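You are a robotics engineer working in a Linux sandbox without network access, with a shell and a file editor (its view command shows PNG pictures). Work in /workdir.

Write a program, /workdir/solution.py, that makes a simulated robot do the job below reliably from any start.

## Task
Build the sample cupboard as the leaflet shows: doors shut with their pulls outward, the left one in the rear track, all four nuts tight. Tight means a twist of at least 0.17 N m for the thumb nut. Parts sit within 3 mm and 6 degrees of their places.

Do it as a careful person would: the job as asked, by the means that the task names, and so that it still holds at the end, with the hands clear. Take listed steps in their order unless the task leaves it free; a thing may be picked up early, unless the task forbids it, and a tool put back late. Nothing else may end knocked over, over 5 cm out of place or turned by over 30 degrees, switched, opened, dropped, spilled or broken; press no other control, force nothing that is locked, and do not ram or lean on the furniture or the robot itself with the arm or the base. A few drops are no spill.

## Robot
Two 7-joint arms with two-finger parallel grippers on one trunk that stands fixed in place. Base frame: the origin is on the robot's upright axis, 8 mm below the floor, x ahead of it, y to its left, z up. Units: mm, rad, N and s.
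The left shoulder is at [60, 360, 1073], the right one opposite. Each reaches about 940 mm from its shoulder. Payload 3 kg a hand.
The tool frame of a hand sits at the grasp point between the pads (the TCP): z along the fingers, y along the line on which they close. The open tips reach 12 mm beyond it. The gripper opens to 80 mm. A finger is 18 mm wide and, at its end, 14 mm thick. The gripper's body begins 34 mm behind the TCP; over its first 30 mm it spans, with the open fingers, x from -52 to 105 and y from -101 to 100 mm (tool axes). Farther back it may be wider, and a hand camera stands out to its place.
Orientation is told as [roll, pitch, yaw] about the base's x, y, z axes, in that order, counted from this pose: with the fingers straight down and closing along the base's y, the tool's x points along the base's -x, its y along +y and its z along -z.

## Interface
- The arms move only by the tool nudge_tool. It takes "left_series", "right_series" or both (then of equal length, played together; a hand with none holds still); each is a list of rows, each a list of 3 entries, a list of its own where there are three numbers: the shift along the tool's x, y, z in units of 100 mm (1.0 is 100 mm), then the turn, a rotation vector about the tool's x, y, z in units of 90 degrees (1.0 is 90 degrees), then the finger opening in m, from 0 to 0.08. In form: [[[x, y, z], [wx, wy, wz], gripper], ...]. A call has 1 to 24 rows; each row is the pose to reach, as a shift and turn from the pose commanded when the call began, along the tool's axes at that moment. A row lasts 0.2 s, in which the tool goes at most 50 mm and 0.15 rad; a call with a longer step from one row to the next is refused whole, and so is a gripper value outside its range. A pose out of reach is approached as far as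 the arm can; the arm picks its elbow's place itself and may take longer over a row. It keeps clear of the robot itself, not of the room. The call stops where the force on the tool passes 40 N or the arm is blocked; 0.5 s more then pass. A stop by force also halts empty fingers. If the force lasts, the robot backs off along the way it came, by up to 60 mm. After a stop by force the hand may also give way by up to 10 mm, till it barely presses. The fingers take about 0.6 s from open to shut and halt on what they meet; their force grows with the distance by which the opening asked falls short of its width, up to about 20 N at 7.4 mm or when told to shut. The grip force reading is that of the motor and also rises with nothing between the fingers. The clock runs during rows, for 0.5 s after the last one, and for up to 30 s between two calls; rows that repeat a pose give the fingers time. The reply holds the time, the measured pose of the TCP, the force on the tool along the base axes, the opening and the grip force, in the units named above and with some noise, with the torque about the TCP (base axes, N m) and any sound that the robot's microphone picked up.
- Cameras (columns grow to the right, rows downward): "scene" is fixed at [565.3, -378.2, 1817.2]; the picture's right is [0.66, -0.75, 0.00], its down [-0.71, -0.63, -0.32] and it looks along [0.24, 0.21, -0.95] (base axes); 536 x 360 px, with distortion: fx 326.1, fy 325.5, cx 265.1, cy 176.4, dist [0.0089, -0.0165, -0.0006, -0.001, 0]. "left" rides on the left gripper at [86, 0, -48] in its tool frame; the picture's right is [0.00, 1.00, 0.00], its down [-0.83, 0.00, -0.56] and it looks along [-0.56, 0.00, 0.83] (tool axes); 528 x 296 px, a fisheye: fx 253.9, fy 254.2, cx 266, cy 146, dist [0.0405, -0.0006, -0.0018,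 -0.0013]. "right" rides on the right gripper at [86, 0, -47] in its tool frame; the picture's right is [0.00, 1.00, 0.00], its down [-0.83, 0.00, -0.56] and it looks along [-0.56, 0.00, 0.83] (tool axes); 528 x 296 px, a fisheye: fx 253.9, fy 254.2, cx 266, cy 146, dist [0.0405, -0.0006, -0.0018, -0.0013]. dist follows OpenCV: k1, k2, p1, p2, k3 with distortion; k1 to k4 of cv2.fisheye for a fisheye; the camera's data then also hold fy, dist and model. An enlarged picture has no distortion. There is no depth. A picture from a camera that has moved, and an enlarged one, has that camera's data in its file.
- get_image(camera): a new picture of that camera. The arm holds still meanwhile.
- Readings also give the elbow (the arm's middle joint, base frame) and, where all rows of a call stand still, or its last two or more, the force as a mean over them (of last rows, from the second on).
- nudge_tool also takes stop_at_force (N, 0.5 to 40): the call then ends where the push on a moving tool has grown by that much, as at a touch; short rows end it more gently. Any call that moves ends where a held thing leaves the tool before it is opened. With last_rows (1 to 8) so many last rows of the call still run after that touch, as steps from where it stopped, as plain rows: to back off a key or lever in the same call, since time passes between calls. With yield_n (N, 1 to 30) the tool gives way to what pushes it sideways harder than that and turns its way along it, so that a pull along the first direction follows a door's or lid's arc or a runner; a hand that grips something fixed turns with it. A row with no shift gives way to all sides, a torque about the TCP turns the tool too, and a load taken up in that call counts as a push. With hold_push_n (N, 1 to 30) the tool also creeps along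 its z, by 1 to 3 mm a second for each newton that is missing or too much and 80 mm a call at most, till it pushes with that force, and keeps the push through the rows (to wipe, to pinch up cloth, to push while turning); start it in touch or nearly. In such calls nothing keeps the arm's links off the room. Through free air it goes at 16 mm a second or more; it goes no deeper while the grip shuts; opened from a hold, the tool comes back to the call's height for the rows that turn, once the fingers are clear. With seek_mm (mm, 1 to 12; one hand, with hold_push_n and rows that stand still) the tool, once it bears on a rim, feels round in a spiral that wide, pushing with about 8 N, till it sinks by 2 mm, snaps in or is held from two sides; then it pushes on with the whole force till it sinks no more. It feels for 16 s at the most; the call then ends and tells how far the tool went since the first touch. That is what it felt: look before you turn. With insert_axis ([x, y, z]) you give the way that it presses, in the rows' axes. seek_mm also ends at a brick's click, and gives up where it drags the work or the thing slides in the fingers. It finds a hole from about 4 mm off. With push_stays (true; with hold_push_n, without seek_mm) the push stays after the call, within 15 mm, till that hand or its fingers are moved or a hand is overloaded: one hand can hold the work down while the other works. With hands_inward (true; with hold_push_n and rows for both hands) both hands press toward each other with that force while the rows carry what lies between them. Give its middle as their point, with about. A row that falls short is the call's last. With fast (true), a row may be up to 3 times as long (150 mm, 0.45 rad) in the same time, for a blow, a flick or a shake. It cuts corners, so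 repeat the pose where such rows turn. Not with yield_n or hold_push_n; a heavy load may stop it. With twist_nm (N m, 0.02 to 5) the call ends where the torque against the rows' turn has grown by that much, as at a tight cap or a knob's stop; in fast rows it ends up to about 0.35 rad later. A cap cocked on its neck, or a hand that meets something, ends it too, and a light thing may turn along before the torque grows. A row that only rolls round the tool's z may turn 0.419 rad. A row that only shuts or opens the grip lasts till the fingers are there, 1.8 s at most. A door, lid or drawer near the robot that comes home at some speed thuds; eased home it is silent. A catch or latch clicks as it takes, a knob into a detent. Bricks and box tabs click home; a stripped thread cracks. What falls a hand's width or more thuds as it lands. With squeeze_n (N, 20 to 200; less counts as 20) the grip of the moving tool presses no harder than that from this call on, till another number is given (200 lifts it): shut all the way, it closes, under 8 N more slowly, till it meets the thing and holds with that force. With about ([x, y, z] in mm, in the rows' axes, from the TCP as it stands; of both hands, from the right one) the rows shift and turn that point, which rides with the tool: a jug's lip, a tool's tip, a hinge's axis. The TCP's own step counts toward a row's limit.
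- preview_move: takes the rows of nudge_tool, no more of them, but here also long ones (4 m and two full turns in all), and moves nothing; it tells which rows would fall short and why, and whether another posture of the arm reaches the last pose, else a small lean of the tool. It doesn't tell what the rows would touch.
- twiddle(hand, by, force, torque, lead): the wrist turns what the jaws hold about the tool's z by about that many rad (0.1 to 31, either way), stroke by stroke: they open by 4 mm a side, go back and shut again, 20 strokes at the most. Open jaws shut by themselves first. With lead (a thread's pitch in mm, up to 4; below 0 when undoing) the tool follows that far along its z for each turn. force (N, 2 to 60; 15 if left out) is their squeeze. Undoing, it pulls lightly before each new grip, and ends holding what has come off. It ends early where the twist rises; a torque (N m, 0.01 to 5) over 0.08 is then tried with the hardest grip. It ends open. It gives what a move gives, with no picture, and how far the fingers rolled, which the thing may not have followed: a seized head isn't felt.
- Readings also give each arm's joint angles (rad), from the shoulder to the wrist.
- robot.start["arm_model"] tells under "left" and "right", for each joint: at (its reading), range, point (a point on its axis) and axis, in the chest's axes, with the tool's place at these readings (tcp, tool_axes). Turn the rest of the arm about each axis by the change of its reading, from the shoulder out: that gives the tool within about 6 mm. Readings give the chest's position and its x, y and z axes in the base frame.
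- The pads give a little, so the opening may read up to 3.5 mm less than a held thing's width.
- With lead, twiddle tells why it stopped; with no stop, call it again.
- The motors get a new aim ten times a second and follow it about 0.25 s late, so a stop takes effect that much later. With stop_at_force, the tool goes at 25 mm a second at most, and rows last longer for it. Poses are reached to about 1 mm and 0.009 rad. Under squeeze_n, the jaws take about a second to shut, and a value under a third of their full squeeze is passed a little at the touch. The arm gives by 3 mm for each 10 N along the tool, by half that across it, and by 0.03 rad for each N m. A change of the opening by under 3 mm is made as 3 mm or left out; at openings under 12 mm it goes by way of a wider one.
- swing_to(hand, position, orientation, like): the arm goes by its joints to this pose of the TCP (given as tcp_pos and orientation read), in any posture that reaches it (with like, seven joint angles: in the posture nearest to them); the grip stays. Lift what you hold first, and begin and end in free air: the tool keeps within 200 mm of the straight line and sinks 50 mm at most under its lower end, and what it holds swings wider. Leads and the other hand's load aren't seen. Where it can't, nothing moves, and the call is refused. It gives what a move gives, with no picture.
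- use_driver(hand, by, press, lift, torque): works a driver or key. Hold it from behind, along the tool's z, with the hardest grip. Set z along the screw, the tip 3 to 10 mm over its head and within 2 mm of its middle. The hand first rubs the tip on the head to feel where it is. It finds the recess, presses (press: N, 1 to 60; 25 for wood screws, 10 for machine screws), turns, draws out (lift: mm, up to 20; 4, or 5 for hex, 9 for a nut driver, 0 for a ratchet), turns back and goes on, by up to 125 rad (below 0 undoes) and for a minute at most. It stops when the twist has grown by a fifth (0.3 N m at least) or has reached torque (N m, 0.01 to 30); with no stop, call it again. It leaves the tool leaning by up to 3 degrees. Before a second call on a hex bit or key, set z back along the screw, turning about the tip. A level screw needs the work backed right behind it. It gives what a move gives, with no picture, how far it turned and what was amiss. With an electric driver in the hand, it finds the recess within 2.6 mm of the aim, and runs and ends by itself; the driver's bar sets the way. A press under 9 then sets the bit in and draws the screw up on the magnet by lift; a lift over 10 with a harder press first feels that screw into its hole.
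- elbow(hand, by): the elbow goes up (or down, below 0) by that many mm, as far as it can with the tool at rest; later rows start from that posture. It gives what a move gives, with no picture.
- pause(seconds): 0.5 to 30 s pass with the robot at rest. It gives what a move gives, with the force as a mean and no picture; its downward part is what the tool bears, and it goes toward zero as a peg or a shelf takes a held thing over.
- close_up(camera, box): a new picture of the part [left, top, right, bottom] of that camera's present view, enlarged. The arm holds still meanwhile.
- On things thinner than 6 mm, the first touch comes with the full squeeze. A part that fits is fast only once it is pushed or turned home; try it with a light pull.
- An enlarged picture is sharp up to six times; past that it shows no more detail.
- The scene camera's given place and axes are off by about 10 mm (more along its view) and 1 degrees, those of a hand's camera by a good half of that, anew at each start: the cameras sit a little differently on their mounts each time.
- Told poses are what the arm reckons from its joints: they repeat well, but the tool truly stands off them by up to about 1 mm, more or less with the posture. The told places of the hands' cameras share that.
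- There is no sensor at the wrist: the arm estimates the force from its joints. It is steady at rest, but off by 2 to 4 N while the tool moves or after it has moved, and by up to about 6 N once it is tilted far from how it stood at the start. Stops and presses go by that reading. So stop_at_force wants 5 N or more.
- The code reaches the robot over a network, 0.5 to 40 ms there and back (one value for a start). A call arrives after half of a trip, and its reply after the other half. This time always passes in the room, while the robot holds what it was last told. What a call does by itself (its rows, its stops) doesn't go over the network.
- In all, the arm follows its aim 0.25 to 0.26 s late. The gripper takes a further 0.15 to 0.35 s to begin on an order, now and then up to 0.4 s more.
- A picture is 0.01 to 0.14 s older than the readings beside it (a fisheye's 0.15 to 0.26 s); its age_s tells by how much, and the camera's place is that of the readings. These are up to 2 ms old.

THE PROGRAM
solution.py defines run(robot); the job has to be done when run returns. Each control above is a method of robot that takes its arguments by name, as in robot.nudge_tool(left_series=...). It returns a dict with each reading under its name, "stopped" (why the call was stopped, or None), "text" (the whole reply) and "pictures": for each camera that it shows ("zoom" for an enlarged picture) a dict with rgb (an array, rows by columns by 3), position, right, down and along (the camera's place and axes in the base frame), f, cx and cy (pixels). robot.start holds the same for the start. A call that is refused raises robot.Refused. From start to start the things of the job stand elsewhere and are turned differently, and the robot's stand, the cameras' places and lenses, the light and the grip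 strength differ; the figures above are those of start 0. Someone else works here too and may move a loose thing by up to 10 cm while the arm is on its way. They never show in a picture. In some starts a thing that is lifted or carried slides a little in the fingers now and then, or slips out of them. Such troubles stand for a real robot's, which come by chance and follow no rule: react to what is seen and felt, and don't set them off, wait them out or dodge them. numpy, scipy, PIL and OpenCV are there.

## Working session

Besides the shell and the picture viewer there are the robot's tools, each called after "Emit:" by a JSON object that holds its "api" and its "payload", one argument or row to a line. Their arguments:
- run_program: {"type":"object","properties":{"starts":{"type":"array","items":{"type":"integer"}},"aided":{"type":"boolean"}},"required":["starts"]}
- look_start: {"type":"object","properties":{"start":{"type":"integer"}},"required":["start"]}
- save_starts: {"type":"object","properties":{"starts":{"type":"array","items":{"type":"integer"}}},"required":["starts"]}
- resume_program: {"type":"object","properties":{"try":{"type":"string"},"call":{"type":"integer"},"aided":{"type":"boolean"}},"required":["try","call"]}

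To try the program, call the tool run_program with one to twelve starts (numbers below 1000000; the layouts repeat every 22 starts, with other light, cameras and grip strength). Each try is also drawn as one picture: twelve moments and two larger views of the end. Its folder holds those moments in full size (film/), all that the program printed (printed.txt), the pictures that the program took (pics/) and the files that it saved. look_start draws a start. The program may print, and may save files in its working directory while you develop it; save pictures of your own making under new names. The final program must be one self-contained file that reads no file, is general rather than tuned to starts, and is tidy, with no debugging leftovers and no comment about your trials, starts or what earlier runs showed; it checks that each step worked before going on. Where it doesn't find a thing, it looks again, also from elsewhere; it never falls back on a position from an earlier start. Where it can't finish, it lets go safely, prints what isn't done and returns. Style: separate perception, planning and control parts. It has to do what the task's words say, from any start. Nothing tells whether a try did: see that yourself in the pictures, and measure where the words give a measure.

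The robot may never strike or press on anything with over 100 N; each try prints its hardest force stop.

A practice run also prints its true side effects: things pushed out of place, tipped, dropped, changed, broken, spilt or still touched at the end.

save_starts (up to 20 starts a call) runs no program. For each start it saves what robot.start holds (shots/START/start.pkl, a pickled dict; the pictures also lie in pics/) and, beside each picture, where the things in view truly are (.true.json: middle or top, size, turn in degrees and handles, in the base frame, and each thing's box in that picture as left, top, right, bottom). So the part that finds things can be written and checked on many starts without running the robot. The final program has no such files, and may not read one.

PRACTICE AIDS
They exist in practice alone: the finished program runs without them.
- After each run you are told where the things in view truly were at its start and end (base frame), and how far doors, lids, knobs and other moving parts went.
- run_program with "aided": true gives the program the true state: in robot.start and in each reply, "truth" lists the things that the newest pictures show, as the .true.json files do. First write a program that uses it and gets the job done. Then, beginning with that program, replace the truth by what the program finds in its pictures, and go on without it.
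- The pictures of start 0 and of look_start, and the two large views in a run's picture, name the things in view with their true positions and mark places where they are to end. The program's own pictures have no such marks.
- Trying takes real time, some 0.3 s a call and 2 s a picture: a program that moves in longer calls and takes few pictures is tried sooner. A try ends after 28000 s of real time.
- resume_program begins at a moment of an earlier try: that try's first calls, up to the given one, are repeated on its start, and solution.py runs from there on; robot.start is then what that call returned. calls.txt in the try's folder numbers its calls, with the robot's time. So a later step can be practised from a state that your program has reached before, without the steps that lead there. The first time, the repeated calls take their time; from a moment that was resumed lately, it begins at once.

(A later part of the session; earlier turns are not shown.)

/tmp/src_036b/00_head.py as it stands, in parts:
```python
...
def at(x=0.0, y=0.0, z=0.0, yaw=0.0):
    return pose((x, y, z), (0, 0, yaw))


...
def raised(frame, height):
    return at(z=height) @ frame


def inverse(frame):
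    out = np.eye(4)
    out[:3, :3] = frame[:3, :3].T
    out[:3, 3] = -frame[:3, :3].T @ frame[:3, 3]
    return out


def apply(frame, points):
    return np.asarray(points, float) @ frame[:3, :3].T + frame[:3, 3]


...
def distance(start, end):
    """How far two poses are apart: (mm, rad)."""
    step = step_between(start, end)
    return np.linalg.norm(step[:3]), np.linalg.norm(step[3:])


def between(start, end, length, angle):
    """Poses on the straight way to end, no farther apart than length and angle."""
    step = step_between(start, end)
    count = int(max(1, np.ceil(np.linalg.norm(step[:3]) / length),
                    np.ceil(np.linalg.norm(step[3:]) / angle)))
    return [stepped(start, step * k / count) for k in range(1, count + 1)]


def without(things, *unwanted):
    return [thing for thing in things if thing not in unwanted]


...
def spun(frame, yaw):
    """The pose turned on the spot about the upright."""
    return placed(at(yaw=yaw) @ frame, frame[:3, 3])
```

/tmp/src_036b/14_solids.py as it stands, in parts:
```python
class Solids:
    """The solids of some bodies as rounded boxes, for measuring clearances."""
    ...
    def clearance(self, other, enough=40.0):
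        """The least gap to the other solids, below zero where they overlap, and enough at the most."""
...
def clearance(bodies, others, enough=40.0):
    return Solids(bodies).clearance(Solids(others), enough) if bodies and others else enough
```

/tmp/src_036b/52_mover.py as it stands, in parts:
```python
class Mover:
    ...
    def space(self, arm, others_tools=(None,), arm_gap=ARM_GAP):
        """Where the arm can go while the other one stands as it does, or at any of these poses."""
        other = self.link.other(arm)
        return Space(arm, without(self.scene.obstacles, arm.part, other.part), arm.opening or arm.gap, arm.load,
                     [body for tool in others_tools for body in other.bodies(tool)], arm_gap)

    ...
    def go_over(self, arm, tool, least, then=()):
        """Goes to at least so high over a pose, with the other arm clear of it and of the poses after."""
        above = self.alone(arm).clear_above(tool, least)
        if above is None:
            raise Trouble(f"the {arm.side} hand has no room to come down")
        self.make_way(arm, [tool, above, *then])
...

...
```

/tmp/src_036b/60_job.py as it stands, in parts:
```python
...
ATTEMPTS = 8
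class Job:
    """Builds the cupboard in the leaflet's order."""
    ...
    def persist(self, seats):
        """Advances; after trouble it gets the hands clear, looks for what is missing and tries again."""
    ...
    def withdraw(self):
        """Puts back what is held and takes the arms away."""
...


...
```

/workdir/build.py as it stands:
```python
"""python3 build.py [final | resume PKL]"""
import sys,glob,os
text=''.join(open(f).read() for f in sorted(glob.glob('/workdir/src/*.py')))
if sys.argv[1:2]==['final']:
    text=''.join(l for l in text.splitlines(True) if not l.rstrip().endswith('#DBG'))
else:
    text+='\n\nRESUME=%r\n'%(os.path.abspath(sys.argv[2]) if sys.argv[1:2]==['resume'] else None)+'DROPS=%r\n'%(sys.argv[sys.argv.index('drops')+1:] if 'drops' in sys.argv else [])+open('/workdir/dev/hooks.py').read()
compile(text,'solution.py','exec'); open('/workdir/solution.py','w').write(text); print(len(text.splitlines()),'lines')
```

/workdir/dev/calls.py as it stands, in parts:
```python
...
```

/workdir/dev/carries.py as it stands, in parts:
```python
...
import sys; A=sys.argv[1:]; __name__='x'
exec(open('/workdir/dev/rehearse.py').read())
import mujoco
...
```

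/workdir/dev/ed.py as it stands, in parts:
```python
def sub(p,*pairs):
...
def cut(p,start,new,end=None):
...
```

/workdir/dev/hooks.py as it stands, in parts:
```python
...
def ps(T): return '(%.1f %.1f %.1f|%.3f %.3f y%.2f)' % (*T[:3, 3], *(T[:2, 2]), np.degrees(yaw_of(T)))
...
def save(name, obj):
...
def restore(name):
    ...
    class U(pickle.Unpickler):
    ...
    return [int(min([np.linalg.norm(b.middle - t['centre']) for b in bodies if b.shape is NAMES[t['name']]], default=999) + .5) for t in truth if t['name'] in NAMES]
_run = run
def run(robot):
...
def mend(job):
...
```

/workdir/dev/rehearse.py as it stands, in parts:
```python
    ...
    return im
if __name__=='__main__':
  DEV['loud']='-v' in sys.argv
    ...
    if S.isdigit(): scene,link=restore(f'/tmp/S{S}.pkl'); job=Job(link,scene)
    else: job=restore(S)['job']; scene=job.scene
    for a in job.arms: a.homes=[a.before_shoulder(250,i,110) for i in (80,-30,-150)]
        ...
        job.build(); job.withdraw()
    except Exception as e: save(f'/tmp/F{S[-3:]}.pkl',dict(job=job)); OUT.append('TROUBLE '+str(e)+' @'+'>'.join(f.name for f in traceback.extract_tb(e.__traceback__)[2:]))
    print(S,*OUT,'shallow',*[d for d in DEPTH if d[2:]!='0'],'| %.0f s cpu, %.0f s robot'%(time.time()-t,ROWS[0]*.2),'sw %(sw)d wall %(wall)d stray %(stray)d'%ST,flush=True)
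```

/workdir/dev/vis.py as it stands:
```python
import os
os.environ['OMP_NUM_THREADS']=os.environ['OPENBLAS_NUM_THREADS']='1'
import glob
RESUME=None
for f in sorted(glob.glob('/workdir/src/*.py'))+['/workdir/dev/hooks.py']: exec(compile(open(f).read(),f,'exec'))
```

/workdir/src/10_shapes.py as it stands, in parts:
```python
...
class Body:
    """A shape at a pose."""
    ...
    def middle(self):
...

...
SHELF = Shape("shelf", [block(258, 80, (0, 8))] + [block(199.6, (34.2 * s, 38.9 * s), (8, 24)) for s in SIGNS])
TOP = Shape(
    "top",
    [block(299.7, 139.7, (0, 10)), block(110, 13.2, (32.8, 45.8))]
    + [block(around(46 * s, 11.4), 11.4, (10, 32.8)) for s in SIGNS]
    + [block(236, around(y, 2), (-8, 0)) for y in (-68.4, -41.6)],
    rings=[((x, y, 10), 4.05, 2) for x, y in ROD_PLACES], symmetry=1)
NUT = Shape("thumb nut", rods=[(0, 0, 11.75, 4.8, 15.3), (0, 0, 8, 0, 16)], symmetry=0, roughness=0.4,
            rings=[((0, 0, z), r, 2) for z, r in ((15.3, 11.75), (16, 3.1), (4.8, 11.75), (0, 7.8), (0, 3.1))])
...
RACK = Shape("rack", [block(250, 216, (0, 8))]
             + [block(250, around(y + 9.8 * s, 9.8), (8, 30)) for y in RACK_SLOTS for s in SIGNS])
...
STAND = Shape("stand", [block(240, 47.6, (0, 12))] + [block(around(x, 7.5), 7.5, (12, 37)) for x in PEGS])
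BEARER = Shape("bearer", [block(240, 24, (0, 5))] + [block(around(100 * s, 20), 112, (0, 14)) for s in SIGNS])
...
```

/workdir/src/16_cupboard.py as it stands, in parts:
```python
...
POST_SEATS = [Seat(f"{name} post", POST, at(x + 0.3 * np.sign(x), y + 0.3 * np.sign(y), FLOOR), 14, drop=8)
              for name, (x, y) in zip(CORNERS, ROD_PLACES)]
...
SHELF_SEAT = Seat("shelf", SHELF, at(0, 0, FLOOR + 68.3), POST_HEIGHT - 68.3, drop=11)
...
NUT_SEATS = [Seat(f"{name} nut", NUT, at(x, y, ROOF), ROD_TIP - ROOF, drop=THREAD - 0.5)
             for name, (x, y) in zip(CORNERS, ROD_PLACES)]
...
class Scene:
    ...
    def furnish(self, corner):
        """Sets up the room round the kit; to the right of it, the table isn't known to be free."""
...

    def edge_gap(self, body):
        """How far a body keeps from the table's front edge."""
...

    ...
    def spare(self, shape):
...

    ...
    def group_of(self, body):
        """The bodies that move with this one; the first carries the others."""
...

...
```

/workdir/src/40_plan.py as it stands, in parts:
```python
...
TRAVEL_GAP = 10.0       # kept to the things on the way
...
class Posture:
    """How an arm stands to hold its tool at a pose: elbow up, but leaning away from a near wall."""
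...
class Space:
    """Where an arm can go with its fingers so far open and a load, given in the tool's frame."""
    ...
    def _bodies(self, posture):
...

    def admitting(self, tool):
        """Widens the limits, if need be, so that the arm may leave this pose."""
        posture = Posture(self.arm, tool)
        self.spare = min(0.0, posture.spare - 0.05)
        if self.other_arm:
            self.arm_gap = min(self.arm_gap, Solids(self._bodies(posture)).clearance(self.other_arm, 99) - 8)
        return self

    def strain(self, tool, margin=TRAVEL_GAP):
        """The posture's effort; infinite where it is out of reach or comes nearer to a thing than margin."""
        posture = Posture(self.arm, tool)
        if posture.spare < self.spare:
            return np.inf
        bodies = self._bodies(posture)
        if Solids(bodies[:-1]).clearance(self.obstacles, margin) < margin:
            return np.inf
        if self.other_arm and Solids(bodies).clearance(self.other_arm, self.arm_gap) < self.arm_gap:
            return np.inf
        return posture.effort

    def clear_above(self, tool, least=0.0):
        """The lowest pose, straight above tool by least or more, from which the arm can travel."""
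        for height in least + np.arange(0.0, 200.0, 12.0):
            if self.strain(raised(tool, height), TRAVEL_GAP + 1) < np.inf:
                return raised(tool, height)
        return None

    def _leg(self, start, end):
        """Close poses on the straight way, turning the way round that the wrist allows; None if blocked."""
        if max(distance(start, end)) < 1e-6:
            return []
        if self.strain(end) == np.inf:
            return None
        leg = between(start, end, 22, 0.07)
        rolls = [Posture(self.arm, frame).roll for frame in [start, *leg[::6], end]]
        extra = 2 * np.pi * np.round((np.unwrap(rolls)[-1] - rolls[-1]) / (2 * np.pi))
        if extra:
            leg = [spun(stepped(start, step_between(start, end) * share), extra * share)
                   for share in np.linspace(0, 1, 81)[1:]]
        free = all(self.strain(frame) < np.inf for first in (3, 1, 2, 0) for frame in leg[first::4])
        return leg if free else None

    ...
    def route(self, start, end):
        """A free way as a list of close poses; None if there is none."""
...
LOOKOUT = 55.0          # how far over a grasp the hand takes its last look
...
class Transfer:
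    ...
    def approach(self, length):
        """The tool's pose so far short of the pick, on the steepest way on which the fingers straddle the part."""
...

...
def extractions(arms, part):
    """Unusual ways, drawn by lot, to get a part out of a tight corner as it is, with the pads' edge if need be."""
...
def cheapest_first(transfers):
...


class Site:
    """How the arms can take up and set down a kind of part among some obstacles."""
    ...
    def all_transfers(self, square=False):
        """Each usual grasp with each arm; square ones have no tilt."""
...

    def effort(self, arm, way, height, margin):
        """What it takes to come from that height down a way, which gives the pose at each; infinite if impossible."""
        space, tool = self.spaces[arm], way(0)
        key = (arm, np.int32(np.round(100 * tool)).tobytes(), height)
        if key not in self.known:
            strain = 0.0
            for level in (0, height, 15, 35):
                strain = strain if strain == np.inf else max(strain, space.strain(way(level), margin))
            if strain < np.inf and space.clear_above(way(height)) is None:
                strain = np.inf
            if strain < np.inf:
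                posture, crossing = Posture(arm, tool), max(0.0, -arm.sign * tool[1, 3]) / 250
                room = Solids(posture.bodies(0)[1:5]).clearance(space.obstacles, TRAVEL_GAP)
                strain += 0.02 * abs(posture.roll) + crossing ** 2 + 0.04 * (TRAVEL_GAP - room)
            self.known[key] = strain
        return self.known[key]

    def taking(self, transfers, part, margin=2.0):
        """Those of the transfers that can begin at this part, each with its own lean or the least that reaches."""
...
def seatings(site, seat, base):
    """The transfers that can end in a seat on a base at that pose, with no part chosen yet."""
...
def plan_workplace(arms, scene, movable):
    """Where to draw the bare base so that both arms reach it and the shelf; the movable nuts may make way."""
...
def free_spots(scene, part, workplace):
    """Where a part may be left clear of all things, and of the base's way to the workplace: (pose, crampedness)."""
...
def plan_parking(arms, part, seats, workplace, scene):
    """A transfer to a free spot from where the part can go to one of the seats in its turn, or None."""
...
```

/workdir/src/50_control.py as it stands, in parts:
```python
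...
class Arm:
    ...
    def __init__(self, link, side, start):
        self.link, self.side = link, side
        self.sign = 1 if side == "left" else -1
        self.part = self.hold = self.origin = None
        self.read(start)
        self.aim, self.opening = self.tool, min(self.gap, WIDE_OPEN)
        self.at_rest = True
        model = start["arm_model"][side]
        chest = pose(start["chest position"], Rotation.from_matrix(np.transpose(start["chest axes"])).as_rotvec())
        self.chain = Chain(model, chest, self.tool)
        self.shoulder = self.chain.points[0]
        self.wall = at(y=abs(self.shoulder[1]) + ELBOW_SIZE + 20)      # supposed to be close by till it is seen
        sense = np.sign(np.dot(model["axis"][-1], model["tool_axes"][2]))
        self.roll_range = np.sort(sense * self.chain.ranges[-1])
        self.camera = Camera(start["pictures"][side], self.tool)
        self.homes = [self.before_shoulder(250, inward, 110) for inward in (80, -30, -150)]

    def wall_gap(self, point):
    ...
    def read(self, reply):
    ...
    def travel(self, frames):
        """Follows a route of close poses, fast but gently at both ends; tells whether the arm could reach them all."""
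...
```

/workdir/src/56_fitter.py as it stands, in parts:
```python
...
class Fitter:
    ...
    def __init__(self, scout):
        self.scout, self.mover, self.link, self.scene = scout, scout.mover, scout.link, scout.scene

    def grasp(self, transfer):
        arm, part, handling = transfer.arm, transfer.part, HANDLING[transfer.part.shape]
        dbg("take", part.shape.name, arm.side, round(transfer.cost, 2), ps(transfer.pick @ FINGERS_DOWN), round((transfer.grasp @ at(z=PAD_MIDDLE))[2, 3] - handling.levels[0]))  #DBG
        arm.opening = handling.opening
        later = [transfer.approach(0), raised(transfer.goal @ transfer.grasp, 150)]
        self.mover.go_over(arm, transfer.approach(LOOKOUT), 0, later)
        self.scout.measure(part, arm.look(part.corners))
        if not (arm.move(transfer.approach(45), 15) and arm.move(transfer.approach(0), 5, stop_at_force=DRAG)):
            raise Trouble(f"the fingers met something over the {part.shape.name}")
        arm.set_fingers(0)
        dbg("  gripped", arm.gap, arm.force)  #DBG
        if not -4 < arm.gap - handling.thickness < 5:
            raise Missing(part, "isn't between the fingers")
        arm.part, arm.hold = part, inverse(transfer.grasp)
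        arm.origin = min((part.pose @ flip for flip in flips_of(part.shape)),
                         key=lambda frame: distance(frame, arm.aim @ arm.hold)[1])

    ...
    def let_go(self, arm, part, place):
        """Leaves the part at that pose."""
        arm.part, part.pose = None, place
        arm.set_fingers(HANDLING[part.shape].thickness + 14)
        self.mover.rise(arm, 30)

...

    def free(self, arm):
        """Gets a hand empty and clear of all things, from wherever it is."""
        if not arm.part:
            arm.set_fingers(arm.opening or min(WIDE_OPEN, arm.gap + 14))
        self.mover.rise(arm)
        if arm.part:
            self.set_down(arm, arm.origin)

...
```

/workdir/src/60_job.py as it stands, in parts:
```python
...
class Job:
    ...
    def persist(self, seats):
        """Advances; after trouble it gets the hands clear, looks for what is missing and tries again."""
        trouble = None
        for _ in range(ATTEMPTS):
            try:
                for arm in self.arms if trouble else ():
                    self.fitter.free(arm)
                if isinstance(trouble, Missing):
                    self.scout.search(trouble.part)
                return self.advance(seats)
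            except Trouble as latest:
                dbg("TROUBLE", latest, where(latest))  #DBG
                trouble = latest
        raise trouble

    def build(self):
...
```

View /tmp/a.png

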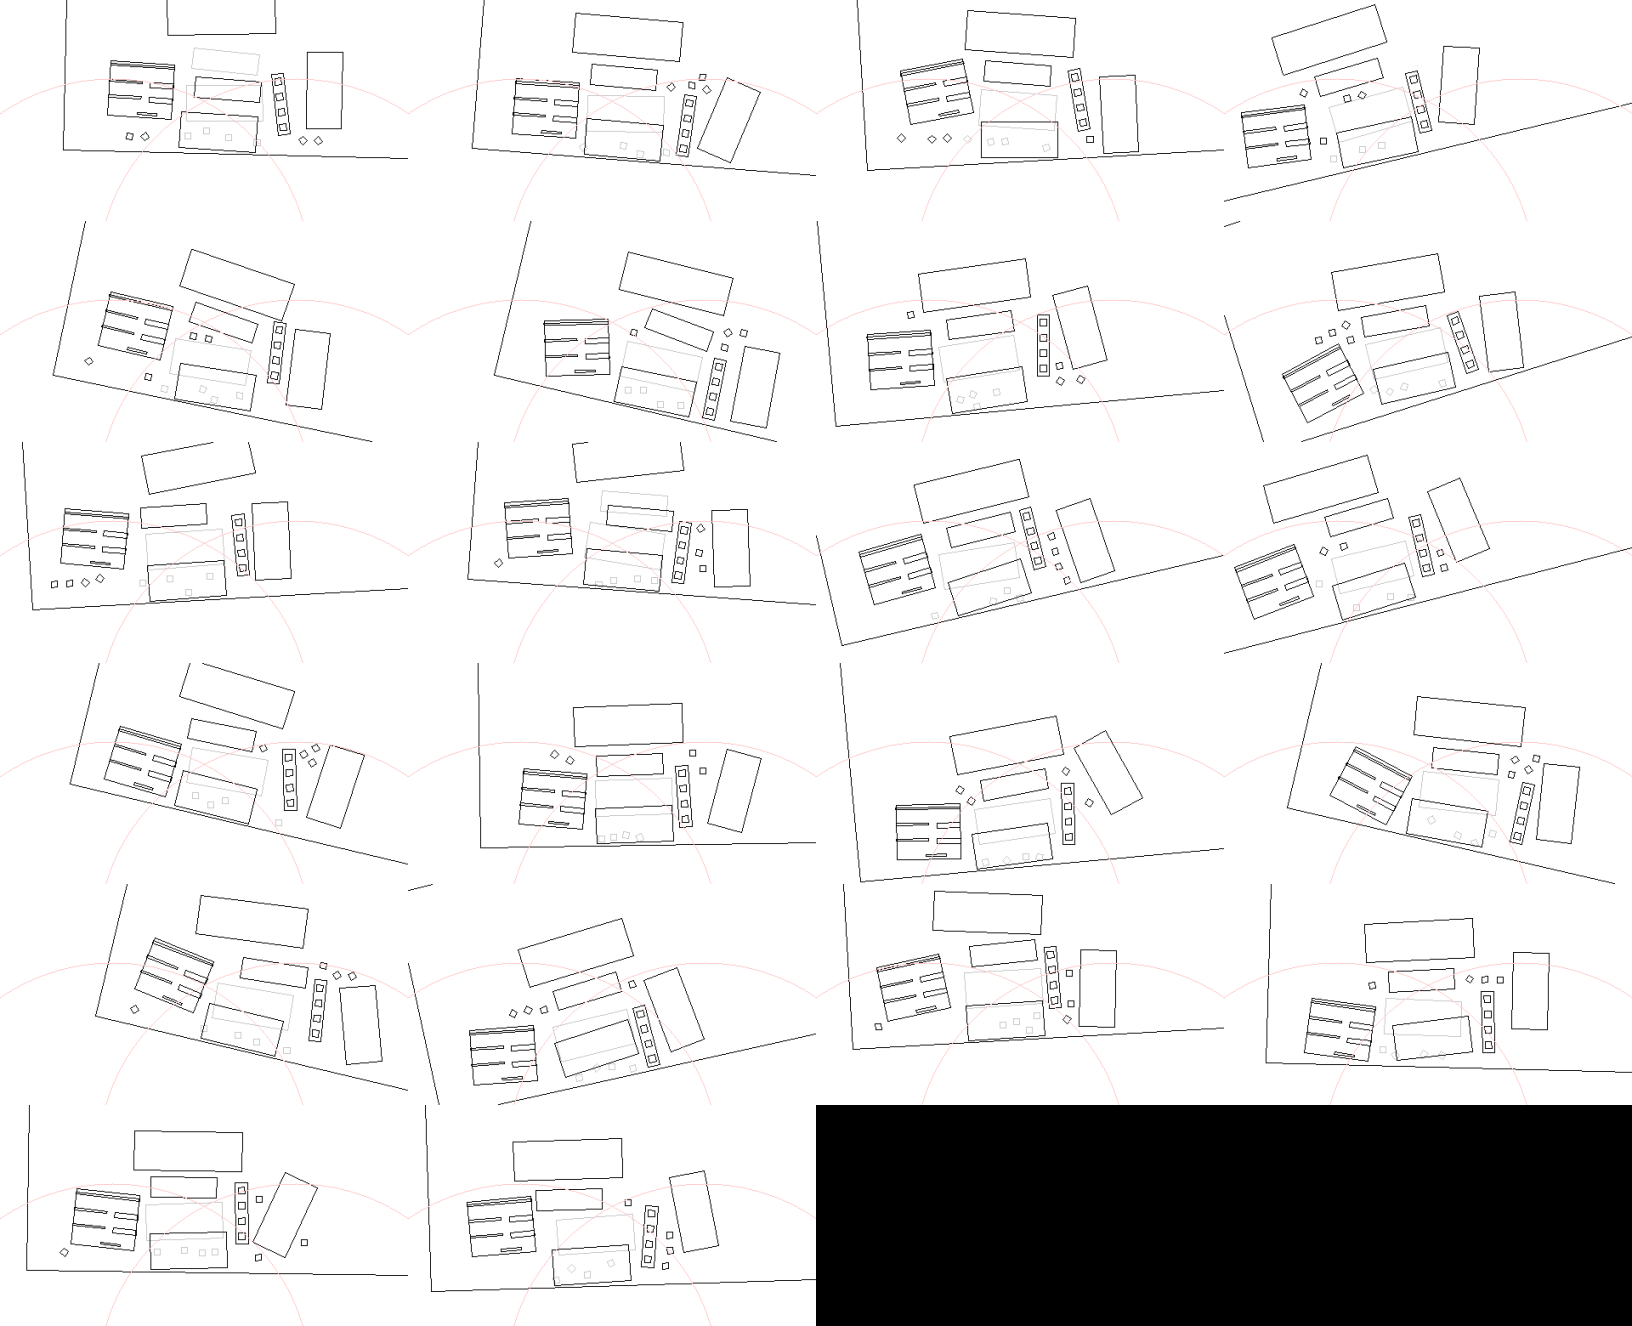

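```bash
cd /workdir && (python3 dev/rehearse.py -v 117 > /tmp/v117 2>&1 & python3 dev/rehearse.py -v 123 > /tmp/v123 2>&1; wait); for f in /tmp/v117 /tmp/v123; do grep -v "align\|enter\|sunk\|held\|facing\|gripped\|lifted" $f | grep -B3 " wall " | cut -c1-170 | awk 'NR<8 || NR%4==0' | head -16; echo; done
```

```text
6 aside (485.0 212.0 741.4|0.000 0.000 y128.00) (680.4 303.2 741.4|0.000 0.000 y-77.00)
6 take thumb nut left 1.88 (0.0 1.4 15.6|0.000 0.565 y90.00) 4
6 wall 87 185 (314.8 278.1 1183.0|-0.006 0.021 y176.21) ['go_over', 'go', '<genexpr>', 'try_to_go', 'travel']
6 wall 89 184 (324.4 274.3 1183.0|-0.015 0.063 y168.66) ['go_over', 'go', '<genexpr>', 'try_to_go', 'travel']
6 wall 92 182 (334.1 270.4 1183.0|-0.018 0.106 y161.14) ['go_over', 'go', '<genexpr>', 'try_to_go', 'travel']
6 wall 95 181 (343.8 266.6 1183.0|-0.015 0.149 y153.68) ['go_over', 'go', '<genexpr>', 'try_to_go', 'travel']
6 wall 99 180 (353.4 262.8 1183.0|-0.006 0.191 y146.24) ['go_over', 'go', '<genexpr>', 'try_to_go', 'travel']
6 wall 103 178 (363.1 259.0 1183.0|0.008 0.231 y138.83) ['go_over', 'go', '<genexpr>', 'try_to_go', 'travel']
6 wall 118 175 (401.7 243.7 1183.0|0.113 0.358 y108.99) ['go_over', 'go', '<genexpr>', 'try_to_go', 'travel']
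103   station right 150 1.0 7

7 aside (464.0 -8.0 734.4|0.000 0.000 y180.00) (763.6 163.7 734.4|0.000 0.000 y137.00)
7 take thumb nut left 1.04 (-0.2 -0.3 14.0|-0.083 -0.124 y56.25) 2
7 wall 121 177 (324.9 252.2 1183.0|0.007 -0.016 y168.05) ['go_over', 'go', '<genexpr>', 'try_to_go', 'travel']
7 wall 115 178 (334.8 233.6 1183.0|0.009 -0.028 y160.10) ['go_over', 'go', '<genexpr>', 'try_to_go', 'travel']
7 wall 111 178 (344.8 215.0 1183.0|0.010 -0.040 y152.14) ['go_over', 'go', '<genexpr>', 'try_to_go', 'travel']
7 wall 108 177 (354.7 196.5 1183.0|0.009 -0.052 y144.18) ['go_over', 'go', '<genexpr>', 'try_to_go', 'travel']
7 wall 108 177 (364.7 177.9 1183.0|0.007 -0.063 y136.23) ['go_over', 'go', '<genexpr>', 'try_to_go', 'travel']
7 wall 109 176 (374.6 159.4 1183.0|0.003 -0.074 y128.27) ['go_over', 'go', '<genexpr>', 'try_to_go', 'travel']
--
123 thum:l1.0 thum:r0.8 thum:r0.6 thum:l0.7 base:r0.2 [49s] corn:r0.3 corn:r0.2 corn:r0.3 corn:r0.2 back:l0.1 side:r1.2 side:l0.6 divi:r1.0 shel:r0.4 door:l0.8 door:l0.7 
```

```bash
cd /workdir && ls runs/036_start202/job_*; tail -3 runs/036_start202/calls.txt | cut -c1-100; cat > dev/special.py <<'EOF'
def special(job):
    sc = job.scene
    for a in job.arms: a.aim = a.tool
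    nuts = sc.spare(NUT)
    sc.loose.remove(min(nuts, key=lambda n: np.linalg.norm(n.middle[:2] - (460, -139))))
    job.persist(POST_SEATS); job.withdraw()
EOF
python3 build.py resume runs/036_start202/job_0077.pkl
```

```text
runs/036_start202/job_0077.pkl
385 496.2 s nudge_tool
386 496.2 s preview_move
387 498.4 s nudge_tool
3063 lines
```

Emit:
{"api": "resume_program", "payload": {
  "try": "036_start202",
  "call": 387,
  "aided": true
}}

```text
start 202: the program ran to its end; ended at 1068 s after 347 calls; force stops 0; side effects: cab nut2 on the floor; picture: runs/037_start202/film.png
truly, at the start (base frame, mm): cupboard base middle [593.0, -25.0, 831.0], turned -99.0 degrees; corner post middle [540.0, -276.0, 823.0], turned -96.0 degrees; corner post middle [600.0, -282.0, 823.0], turned -96.0 degrees; corner post middle [659.0, -288.0, 823.0], turned -96.0 degrees; corner post middle [719.0, -295.0, 823.0], turned -96.0 degrees; back panel middle [826.0, 248.0, 820.0], turned -103.0 degrees; side panel middle [681.0, 200.0, 820.0], turned -103.0 degrees; sliding door middle [720.0, 337.0, 818.0], turned -103.0 degrees; side panel middle [741.0, 186.0, 820.0], turned -103.0 degrees; sliding door middle [780.0, 323.0, 818.0], turned -103.0 degrees; divider panel middle [638.0, 262.0, 789.0], turned -103.0 degrees; lipped shelf middle [747.0, -78.0, 758.0], turned -109.0 degrees; cupboard top middle [564.0, -409.0, 779.0], turned 173.0 degrees; thumb nut middle [487.0, 155.0, 754.0], turned 82.0 degrees; thumb nut middle [486.0, 4.0, 754.0], turned -20.0 degrees; thumb nut middle [462.0, -140.0, 754.0], turned 84.0 degrees
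truly, at the end (base frame, mm): cupboard base middle [503.0, -48.0, 831.0], turned -99.0 degrees; corner post middle [540.0, -276.0, 823.0], turned -96.0 degrees; corner post middle [600.0, -283.0, 823.0], turned -96.0 degrees; corner post middle [659.0, -289.0, 823.0], turned -96.0 degrees; corner post middle [470.0, 94.0, 827.0], turned -9.0 degrees; back panel middle [826.0, 248.0, 820.0], turned -103.0 degrees; side panel middle [681.0, 200.0, 820.0], turned -103.0 degrees; sliding door middle [720.0, 337.0, 818.0], turned -103.0 degrees; side panel middle [741.0, 186.0, 820.0], turned -103.0 degrees; sliding door middle [780.0, 323.0, 818.0], turned -103.0 degrees; divider panel middle [638.0, 262.0, 789.0], turned -103.0 degrees; lipped shelf middle [747.0, -78.0, 758.0], turned -109.0 degrees; cupboard top middle [564.0, -409.0, 779.0], turned 173.0 degrees; thumb nut middle [652.0, 461.0, 754.0], turned 73.0 degrees; thumb nut middle [600.0, 434.0, 754.0], turned 144.0 degrees; thumb nut middle [697.0, -577.0, 14.0], turned 99.0 degrees
```

```bash
cd /workdir && W=150 dev/d $(basename runs/037*) | grep -v "rests\|candidate\|align" | head -50
```

```text
77 aside (485.2 5.4 746.1|0.000 -0.000 y0.00) (788.3 -215.8 746.4|0.000 0.000 y-147.87)
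77 take thumb nut right 0.33 (0.0 0.0 12.0|0.000 0.000 y135.00) 0
85 measured thumb nut 0.2 [-0.88 -2.18 -0.22 -0. 0.01 0.]
85 TROUBLE the thumb nut isn't where it was advance>make_room>put_aside>shift>take>grasp>measure
97 station left 165 3.7 23
104 found thumb nut (485.2 5.4 746.1|0.000 -0.000 y0.00) (460.3 31.3 763.8|-0.000 -0.000 y180.00)
104 aside (460.3 31.3 763.8|-0.000 -0.000 y180.00) (598.1 433.7 762.1|-0.789 -0.496 y152.47)
104 take thumb nut left 0.13 (1.5 -0.9 0.3|0.610 -0.378 y-31.76) -7
112 measured thumb nut 0.88 [1.24 0.3 -0.55 0.01 0.01 -0.]
116 gripped 22.3 [-0.1 0.6 0.7]
117 lifted 22.3 [1.6 0. 0.8]
122 sunk 1.6 [-2.1 -1.3 0.8] [0.49 -0.15 0.19]
125 aside (605.0 438.1 758.2|-0.847 -0.532 y11.57) (597.8 433.6 751.3|-0.307 -0.193 y-147.87)
125 take thumb nut left 0.32 (-4.0 0.0 11.8|-0.697 0.000 y0.00) 0
131 measured thumb nut 0.73 [-0.61 -1.13 5.39 -6.16 0.1 0.]
135 gripped 22.6 [-1. -0.6 1.7]
136 lifted 22.6 [-0.2 1.6 -1.5]
143 sunk -1.7 [1. -1.2 2.1] [0.22 0.27 0.12]
146 aside (469.6 -240.2 745.0|0.000 0.000 y0.00) (758.1 -434.0 746.4|0.000 0.000 y167.13)
146 take thumb nut right 1.18 (-0.1 0.7 15.9|-0.058 0.290 y101.25) 4
158 measured thumb nut 0.75 [0.07 -0.93 1.45 0.02 0.03 0.]
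162 gripped 23.8 [-0.2 0.3 -0.5]
163 lifted 23.8 [-0.9 1.2 -1.8]
170 TROUBLE the right arm has no free way advance>make_room>put_aside>shift>set_down>go_over>go
184 sunk 0.1 [-1.7 0.7 2.1] [-0.12 -0.04 -0.07]
187 aside (469.7 -241.2 746.4|0.000 -0.000 y0.00) (758.1 -434.0 746.4|0.000 0.000 y167.13)
187 take thumb nut right 1.1 (-0.1 0.7 13.9|-0.058 0.290 y101.25) 2
191 measured thumb nut 0.82 [-1.12 -0.4 1. 0.02 0.04 -0.]
195 gripped 23.8 [-1.7 -0.4 0.2]
196 lifted 23.8 [-1.1 0.1 -2.1]
203 TROUBLE the right arm has no free way advance>make_room>put_aside>shift>set_down>go_over>go
214 sunk -0.4 [-0.6 1.4 -0.1] [-0.25 0.01 -0.1]
217 aside (468.6 -241.6 747.4|0.000 -0.000 y0.00) (758.1 -434.0 746.4|0.000 0.000 y167.13)
217 take thumb nut right 1.08 (-0.1 0.7 13.9|-0.058 0.290 y101.25) 2
221 measured thumb nut 0.85 [-0.07 -0.48 0.76 0.03 0.04 0.]
225 gripped 23.8 [-1.4 0.4 -0.3]
226 lifted 23.8 [-1.3 0.2 -2.5]
233 TROUBLE the right arm has no free way advance>make_room>put_aside>shift>set_down>go_over>go
245 sunk -0.1 [-0.3 0.2 -0.1] [0.02 0.2 -0.13]
248 aside (468.5 -242.0 748.2|0.000 -0.000 y0.00) (758.1 -434.0 746.4|0.000 0.000 y167.13)
248 take thumb nut right 1.09 (-0.1 0.7 13.9|-0.058 0.290 y101.25) 2
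252 measured thumb nut 0.88 [-0.92 -0.74 0.48 0.03 0.04 0.]
256 gripped 23.8 [-1.6 0. 0.9]
257 SLIP (467.3 -242.6 778.6|-0.000 0.000 y0.05) (467.6 -242.8 748.7|0.000 -0.000 y0.00)
257 TROUBLE the thumb nut slipped out of the fingers advance>make_room>put_aside>shift>take>move>follow><genexpr>>_drive>check_hold
263 station right 330 2.9 23
272 found thumb nut (467.6 -242.8 748.7|0.000 -0.000 y0.00) (465.8 -239.9 747.2|-0.000 0.000 y0.00)
272 aside (465.8 -239.9 747.2|-0.000 0.000 y0.00) (758.1 -434.0 746.4|0.000 0.000 y167.13)
272 take thumb nut right 0.98 (-0.1 0.7 13.9|-0.058 0.290 y101.25) 2
276 measured thumb nut 0.84 [0.74 -2.76 1.12 0.03 -0.03 0.]
```

```bash
cd /workdir && W=150 dev/d 037_start202 | grep -v "rests\|candidate\|align" | sed -n '51,62p'; cat > /tmp/t.py <<'EOF'
exec(open('/workdir/dev/vis.py').read())
job=restore('/workdir/runs/036_start202/job_0077.pkl')['job']
d=restore('/workdir/runs/037_start202/measure_0191.pkl'); sc,part=d['scene'],d['part']
arm=job.arms[1]
wp=plan_workplace(job.arms,sc,sc.spare(NUT))
T=plan_parking(job.arms,part,NUT_SEATS,wp,sc); print(ps(T.goal),T.arm.side)
sp=Space(arm,without(sc.obstacles,part),23.8,Body(NUT,inverse(T.grasp)))
for extra in (0,1,2,-1):
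  a=sp.clear_above(raised(T.approach(0),extra),30)
  for h in (15,55,80):
    b=sp.clear_above(T.goal@T.grasp,h); r=b is not None and sp.route(a,b)
    print(h,a[2,3],b is not None and b[2,3],r and (len(r),max(f[2,3] for f in r)))
EOF
python3 /tmp/t.py; python3 dev/calls.py 037_start202 119 127 | cut -c1-150
```

```text
280 gripped 22.6 [-0.6 0.1 -0.3]
281 lifted 22.6 [-0.4 -0.3 0.3]
289 TROUBLE the right arm has no free way advance>make_room>put_aside>shift>set_down>go_over>go
301 sunk 0.1 [-1.3 -0.2 -0.8] [-0.1 0.02 0.1]
304 aside (466.5 -242.7 748.3|-0.000 -0.000 y0.00) (758.1 -434.0 746.4|0.000 0.000 y171.14)
304 take thumb nut right 1.07 (-0.1 0.7 13.9|-0.058 0.290 y101.25) 2
308 measured thumb nut 0.87 [-0.55 -0.94 0.9 0.02 -0.01 0.]
312 gripped 22.6 [-0.6 0.4 -0.5]
313 lifted 22.6 [-1.3 -0.5 -1.6]
321 sunk 2.8 [-0.2 -0.6 -0.3] [-0.17 0.11 -0.01]
324 aside (485.4 156.1 746.7|0.000 -0.000 y-0.00) (651.3 462.8 746.4|0.000 0.000 y-8.86)
324 take thumb nut left 0.38 (0.3 -0.3 12.0|0.106 -0.106 y-45.00) 0
(758.1 -434.0 746.4|0.000 0.000 y167.13) right
15 790.3207631139028 787.307471016291 None
55 790.3207631139028 899.307471016291 (90, np.float64(944.307471016291))
80 790.3207631139028 900.307471016291 (91, np.float64(945.307471016291))
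15 791.3207631139028 787.307471016291 None
55 791.3207631139028 899.307471016291 (90, np.float64(944.307471016291))
80 791.3207631139028 900.307471016291 (90, np.float64(945.307471016291))
15 792.3207631139028 787.307471016291 None
55 792.3207631139028 899.307471016291 (90, np.float64(944.307471016291))
80 792.3207631139028 900.307471016291 (90, np.float64(945.307471016291))
15 789.3207631139028 787.307471016291 None
55 789.3207631139028 899.307471016291 (91, np.float64(944.307471016291))
80 789.3207631139028 900.307471016291 (91, np.float64(945.307471016291))
119 687.3 nudge_t {'right_series': 6, 'stop_at_force': 24.0} [468.1, -241.1, 790.9] [-0.002, 0.3, 1.763] [-1.1, 0.1, -2.1] 23.8 {"right joints allow a
120 688.0 nudge_t {'right_series': 1} [468.2, -241.0, 791.2] [-0.002, 0.3, 1.763] [-1.0, 0.2, -2.0] 23.8 {"right joints allow a turn about the tool's 
121 0.0 preview {'left_series': 4} None None None None {'every row is in reach': ''}
122 692.9 nudge_t {'left_series': 4} [309.8, 390.2, 1182.5] [-0.005, -0.002, 0.0] [0.5, -2.6, 1.3] 38.4 {"left joints allow a turn about the tool's z 
123 695.7 swing_t {'hand': 'left', 'position': [309.7559952057602, 389.8239711990411, 1183.0000000000002], 'orientation': [2.666007684064116e-17, 0.0,
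124 696.7 swing_t {'hand': 'left', 'position': [309.7559952057602, 389.8239711990411, 1183.0000000000002], 'orientation': [2.666007684064116e-17, 0.0,
125 0.0 preview {'left_series': 4} None None None None {'every row is in reach': ''}
126 698.0 nudge_t {'left_series': 4} [309.5, 510.4, 1182.8] [-0.005, -0.002, 0.0] [-0.8, -1.2, -2.1] 38.4 {"left joints allow a turn about the tool's 
127 700.9 nudge_t {'left_series': 3} [309.6, 510.0, 1182.8] [-0.002, -0.002, 0.0] [-0.7, -1.0, -2.0] 38.4 {"left joints allow a turn about the tool's 
```

```bash
cd /workdir && cat > /tmp/e.py <<'EOF'
exec(open('/workdir/dev/ed.py').read())
sub('40_plan.py','''        if posture.spare < self.spare:
            return np.inf
        bodies = self._bodies(posture)
        if Solids(bodies[:-1]).clearance(self.obstacles, margin) < margin:
            return np.inf
''','''        if posture.spare < self.spare:
            return np.inf
        bodies = self._bodies(posture)
        if not self._keeps_off(bodies, margin):
            return np.inf
''','''    def admitting(self, tool):
''','''    def _keeps_off(self, bodies, margin):
        return Solids(bodies[:-1]).clearance(self.obstacles, margin) >= margin

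    def admitting(self, tool):
''','''        """The lowest pose, straight above tool by least or more, from which the arm can travel."""
        for height in least + np.arange(0.0, 200.0, 12.0):
            if self.strain(raised(tool, height), TRAVEL_GAP + 1) < np.inf:
''','''        """The lowest pose, straight above tool by least or more, from which the arm can travel, upwards too."""
        for height in least + np.arange(0.0, 200.0, 12.0):
            higher = (self._bodies(Posture(self.arm, raised(tool, height + rise))) for rise in (25, 60))
            if (self.strain(raised(tool, height), TRAVEL_GAP + 1) < np.inf
                    and all(self._keeps_off(bodies, TRAVEL_GAP) for bodies in higher)):
''','''            if strain < np.inf and space.clear_above(way(height)) is None:
                strain = np.inf
''','''            if strain < np.inf and not space.can_leave(way(height), margin):
                strain = np.inf
''','''    def _leg(self, start, end):
''','''    def can_leave(self, tool, margin):
        """Whether the arm can rise from a pose to where it travels, no nearer to a thing than margin."""
        above = self.clear_above(tool)
        return above is not None and all(self.strain(frame, margin) < np.inf for frame in between(tool, above, 20, 1)[:-1])

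    def _leg(self, start, end):
''','''crossing ** 2 + 0.04 * (TRAVEL_GAP - room)
''','''crossing ** 2 + 0.04 * (TRAVEL_GAP - room)
                strain += sum(0.6 + (angle < 0.25) for length, angle in map(partial(distance, tool), arm.awkward) if length < 30)
''')
sub('40_plan.py',"        return above is not None and all(self.strain(frame, margin) < np.inf for frame in between(tool, above, 20, 1)[:-1])",
"        return above is not None and all(self.strain(frame, margin) < np.inf\n                                         for frame in between(tool, above, 20, 1)[:-1])",
"                strain += sum(0.6 + (angle < 0.25) for length, angle in map(partial(distance, tool), arm.awkward) if length < 30)",
"                misses = [distance(tool, frame) for frame in arm.awkward]\n                strain += sum(0.6 + (angle < 0.25) for length, angle in misses if length < 30)")
sub('50_control.py',"        self.at_rest = True\n        model","        self.at_rest = True\n        self.awkward = []       # the tool's poses at the ends of transfers that didn't work out\n        model")
sub('56_fitter.py',"scout.link, scout.scene\n","scout.link, scout.scene\n        self.transfer = None    # the one that is under way\n",
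"        arm.opening = handling.opening\n","        self.transfer, arm.opening = transfer, handling.opening\n",
"        arm.part, part.pose = None, place\n","        self.transfer, arm.part, part.pose = None, None, place\n",
'''    def free(self, arm):
''','''    def give_up(self, trouble):
        """Ends the transfer under way; unless its part went missing, the next plans shun its like."""
        transfer, self.transfer = self.transfer, None
        if transfer and not isinstance(trouble, Missing):
            start = transfer.arm.origin if transfer.arm.part else transfer.part.pose
            transfer.arm.awkward += [start @ transfer.pick, transfer.goal @ transfer.grasp]

    def free(self, arm):
''')
sub('60_job.py','''        trouble = None
        for _ in range(ATTEMPTS):
''','''        trouble = None
        for arm in self.arms:
            arm.awkward.clear()
        for _ in range(ATTEMPTS):
''','''                trouble = latest
''','''                trouble = latest
                self.fitter.give_up(trouble)
''')
EOF
python3 /tmp/e.py; sed -i 's/^_run = run$/Arm.awkward = []; Fitter.transfer = None\n_run = run/' dev/hooks.py; sed -i "s/^    for a in job.arms:\$/    for a in job.arms:\n        a.awkward = []/" dev/hooks.py; grep -n "awkward" dev/hooks.py; python3 build.py; time python3 /tmp/t.py; rm dev/special.py; nohup bash dev/all.sh > /tmp/all.txt 2>&1 &
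```

```text
60:Arm.awkward = []; Fitter.transfer = None
95:        a.awkward = []
3090 lines
(758.1 -434.0 746.4|0.000 0.000 y167.13) right
15 790.3207631139028 907.307471016291 (91, np.float64(952.307471016291))
55 790.3207631139028 899.307471016291 (90, np.float64(944.307471016291))
80 790.3207631139028 900.307471016291 (91, np.float64(945.307471016291))
15 791.3207631139028 907.307471016291 (91, np.float64(952.307471016291))
55 791.3207631139028 899.307471016291 (90, np.float64(944.307471016291))
80 791.3207631139028 900.307471016291 (90, np.float64(945.307471016291))
15 792.3207631139028 907.307471016291 (91, np.float64(952.307471016291))
55 792.3207631139028 899.307471016291 (90, np.float64(944.307471016291))
80 792.3207631139028 900.307471016291 (90, np.float64(945.307471016291))
15 789.3207631139028 907.307471016291 (91, np.float64(952.307471016291))
55 789.3207631139028 899.307471016291 (91, np.float64(944.307471016291))
80 789.3207631139028 900.307471016291 (91, np.float64(945.307471016291))
real	0m10.474s
user	0m10.438s
sys	0m0.024s
```

```bash
cd /workdir && pkill -f all.sh; pkill -f rehearse.py; cat > /tmp/e.py <<'EOF'
exec(open('/workdir/dev/ed.py').read())
sub('50_control.py',"        self.awkward = []       # the tool's poses at the ends of transfers that didn't work out\n",
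"        self.errand = []        # the tool's poses at both ends of the transfer under way\n        self.awkward = []       # the same for transfers that didn't work out; plans shun their like\n")
sub('56_fitter.py',"        self.transfer = None    # the one that is under way\n","",
'''        self.transfer, arm.opening = transfer, handling.opening
        later = [transfer.approach(0), raised(transfer.goal @ transfer.grasp, 150)]
        self.mover.go_over(arm, transfer.approach(LOOKOUT), 0, later)
''','''        arm.opening = handling.opening
        arm.errand = pick, put = [transfer.approach(0), transfer.goal @ transfer.grasp]
        self.mover.go_over(arm, transfer.approach(LOOKOUT), 0, [pick, raised(put, 150)])
''',"        self.transfer, arm.part, part.pose = None, None, place\n","        arm.errand, arm.part, part.pose = [], None, place\n")
cut('56_fitter.py','    def give_up(','','    def free(')
sub('60_job.py','''                self.fitter.give_up(trouble)
''','''            for arm in self.arms:
                arm.awkward += [] if isinstance(trouble, Missing) else arm.errand
                arm.errand = []
''')
sub('40_plan.py',"np.arange(0.0, 200.0, 12.0)","np.arange(0.0, 240.0, 12.0)")
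s=open('/workdir/dev/rehearse.py').read()
s=s.replace("if __name__=='__main__':",'''def jitter(scene,link,seed):
    R=np.random.default_rng(seed); U=R.uniform; nuts=scene.spare(NUT)
    groups=[scene.group_of(b) for b in scene.fixtures if b.shape in (RACK,STAND)]+[[scene.base],scene.spare(SHELF),scene.spare(TOP)+[b for b in scene.fixtures if b.shape is BEARER]]
    for g in groups:
        rest=without(scene.things,*g,*nuts); gap=min(15,clearance(g,rest))
        for _ in range(20):
            M=at(*U(-15,15,2))@spun(g[0].pose,U(-.08,.08))@inverse(g[0].pose); h=[Body(b.shape,M@b.pose) for b in g]
            if clearance(h,rest)>=gap and scene.edge_gap(h[0])>5:
                for a,b in zip(g,h): a.pose=b.pose
                break
    for n in nuts:
        for _ in range(50):
            h=Body(NUT,at(*U(-60,60,2))@n.pose)
            if clearance([h],without(scene.things,n))>14 and scene.edge_gap(h)>10: n.pose=h.pose; break
    M=at(U(-30,10),U(-30,30))@spun(scene.base.pose,U(-.05,.05))@inverse(scene.base.pose)
    if link.arms[0].wall_gap(apply(inverse(M),link.arms[0].shoulder))<150: M=at()
    for b in scene.things: b.pose=M@b.pose
    scene.furnish(M@scene.corner)
    for a in link.arms: a.wall=scene.corner
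if __name__=='__main__':''').replace("    else: job=restore(S)","    elif S[3]=='r': scene,link=restore(f'/tmp/S{S[:3]}.pkl'); job=Job(link,scene); mend(job); jitter(scene,link,int(S[4:]+S[:3]))\n    else: job=restore(S)").replace("save(f'/tmp/F{S[-3:]}.pkl'","save(f'/tmp/F{os.path.basename(S)}.pkl'")
open('/workdir/dev/rehearse.py','w').write(s)
EOF
python3 /tmp/e.py; sed -i 's/^Arm.awkward = \[\]; Fitter.transfer = None/Arm.awkward = []; Arm.errand = []/' dev/hooks.py; python3 build.py
cat > dev/rand.sh <<'EOF'
cd /workdir; python3 dev/rehearse.py $(seq -f "%gr$1" 110 120) > /tmp/r1 2>&1 & python3 dev/rehearse.py $(seq -f "%gr$1" 121 131) > /tmp/r2 2>&1; wait
cat /tmp/r1 /tmp/r2 | sed -E 's/[a-z]+:[lr][01]\.[0-9] //g; s/thum:/n/g; s/corn:/p/g; s/\.[0-9]( |\()/ /g; s/\[-?[0-9,-]+\]//g; s/shallow[^|]*//; s/, [0-9]+ s robot.*//'
EOF
bash dev/rand.sh 1
```

```text
3085 lines
Still running in the background as job /tmp/bash_jobs.1000/a9fdd0d9f2fe (pid 14327).
```

```bash
cut -c1-230 /tmp/bash_jobs.1000/a9fdd0d9f2fe/stdout
```

```text
3085 lines
110r1 shel:r3 [83s] back:l2  | 146 s cpu
111r1 [120s] TROUBLE no arm can bring the shelf to its place TROUBLE no arm can bring the shelf to its place TROUBLE no arm can bring the shelf to its place TROUBLE no arm can bring the shelf to its place TROUBLE no arm can bring 
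112r1 [64s] divi:l2 shel:r2  | 143 s cpu
113r1 [74s]  | 131 s cpu
114r1 [79s]  | 145 s cpu
115r1 [47s]  nl2 | 145 s cpu
116r1 [83s]  | 151 s cpu
117r1 [55s] divi:l2  | 117 s cpu
118r1 [50s]  | 108 s cpu
119r1 [47s] back:l2 shel:r2  | 102 s cpu
120r1 [56s]  | 114 s cpu
121r1 nr2 [64s]  | 127 s cpu
122r1 nr2 [65s] shel:r2  | 133 s cpu
123r1 [54s]  | 117 s cpu
124r1 nl2 [112s]  | 173 s cpu
125r1 [53s]  | 114 s cpu
126r1 [72s]  | 131 s cpu
127r1 nl2 [47s]  | 111 s cpu
128r1 [78s] shel:l3  | 140 s cpu
129r1 [68s]  | 128 s cpu
130r1 [67s]  | 125 s cpu
131r1 [57s]  | 118 s cpu
```

```bash
cd /workdir && grep 111r1 /tmp/r1 | cut -c1-220; cat > /tmp/t.py <<'EOF'
exec(open('/workdir/dev/vis.py').read())
job=restore('/tmp/F111r1.pkl')['job']; sc=job.scene
sh,=sc.spare(SHELF); print(ps(sh.pose),ps(sc.base.pose),clearance([sh],[sc.base],300),sc.edge_gap(sc.base))
for b in sc.fixtures+sc.spare(NUT): print(b.shape.name,ps(b.pose),round(clearance([sh],[b],200)))
site=Site(job.arms,SHELF,sc.obstacles); ends=seatings(site,SHELF_SEAT,sc.base.pose); print(len(ends),[(e.arm.side[0],*np.int32(e.grasp[:3,3])) for e in ends[:4]])
obs=[sc.base,*sc.fixtures,*sc.room]
now=Site(job.arms,SHELF,obs); st=cheapest_first(now.taking(now.all_transfers(),sh)); print('bare',len(st),[(s.arm.side[0],round(s.cost,1),round(s.lean,2)) for s in st[:5]])
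now=Site(job.arms,SHELF,without(sc.obstacles,sh)); st=cheapest_first(now.taking(now.all_transfers(),sh)); print('now',len(st),[(s.arm.side[0],round(s.cost,1),round(s.lean,2)) for s in st[:5]])
print(len(list(itertools.islice(now.taking(cheapest_first(extractions(job.arms, sh)), sh, 1.0), 150))))
F=list(free_spots(sc,sh,sc.base.pose)); print(len(F),[ps(f[0]) for f in F[::max(1,len(F)//6)]])
EOF
python3 /tmp/t.py
```

```text
111r1 thum:r0.2 thum:r0.6 thum:r0.5 base:r0.1 [120s] corn:r1.4 corn:r0.4 corn:r0.3 corn:r0.2 back:l0.7 side:l1.7 side:l0.6 divi:l0.8 TROUBLE no arm can bring the shelf to its place TROUBLE no arm can bring the shelf to i
(819.3 -7.8 738.0|0.000 0.000 y-91.69) (674.3 -20.5 737.4|0.000 0.000 y-89.20) 29.695626694684364 93.09811708257371
rack (703.8 291.7 738.3|0.000 0.000 y-91.52) 42
stand (653.8 -266.4 738.0|0.000 0.000 y-4.00) 115
leaflet (908.0 -18.4 740.0|0.500 -0.021 y-92.36) 48
thumb nut (794.2 -341.2 737.4|0.000 0.000 y131.79) 191
thumb nut (810.0 -221.6 737.4|0.000 0.000 y-3.21) 73
thumb nut (820.1 -282.0 737.4|0.000 0.000 y-93.21) 133
thumb nut (566.0 -204.3 737.4|0.000 0.000 y-1.86) 200
76 [('r', np.int32(0), np.int32(-36), np.int32(20)), ('l', np.int32(0), np.int32(-36), np.int32(20)), ('r', np.int32(0), np.int32(-36), np.int32(24)), ('l', np.int32(0), np.int32(-36), np.int32(24))]
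bare 55 [('r', np.float64(1.1), np.float64(0.0)), ('r', np.float64(1.1), np.float64(0.0)), ('r', np.float64(1.1), np.float64(0.04)), ('r', np.float64(1.3), np.float64(0.0)), ('r', np.float64(1.3), np.float64(0.0))]
now 0 []
0
25 ['(839.9 -42.5 737.4|0.000 0.000 y-89.20)', '(876.2 336.5 737.4|0.000 0.000 y-89.20)', '(888.8 356.1 737.4|0.000 0.000 y-74.88)', '(900.8 355.7 737.4|0.000 0.000 y-74.88)', '(912.8 355.4 737.4|0.000 0.000 y-74.88)', '(900.8 -384.6 737.4|0.000 0.000 y-89.20)', '(924.8 355.0 737.4|0.000 0.000 y-103.52)']
```

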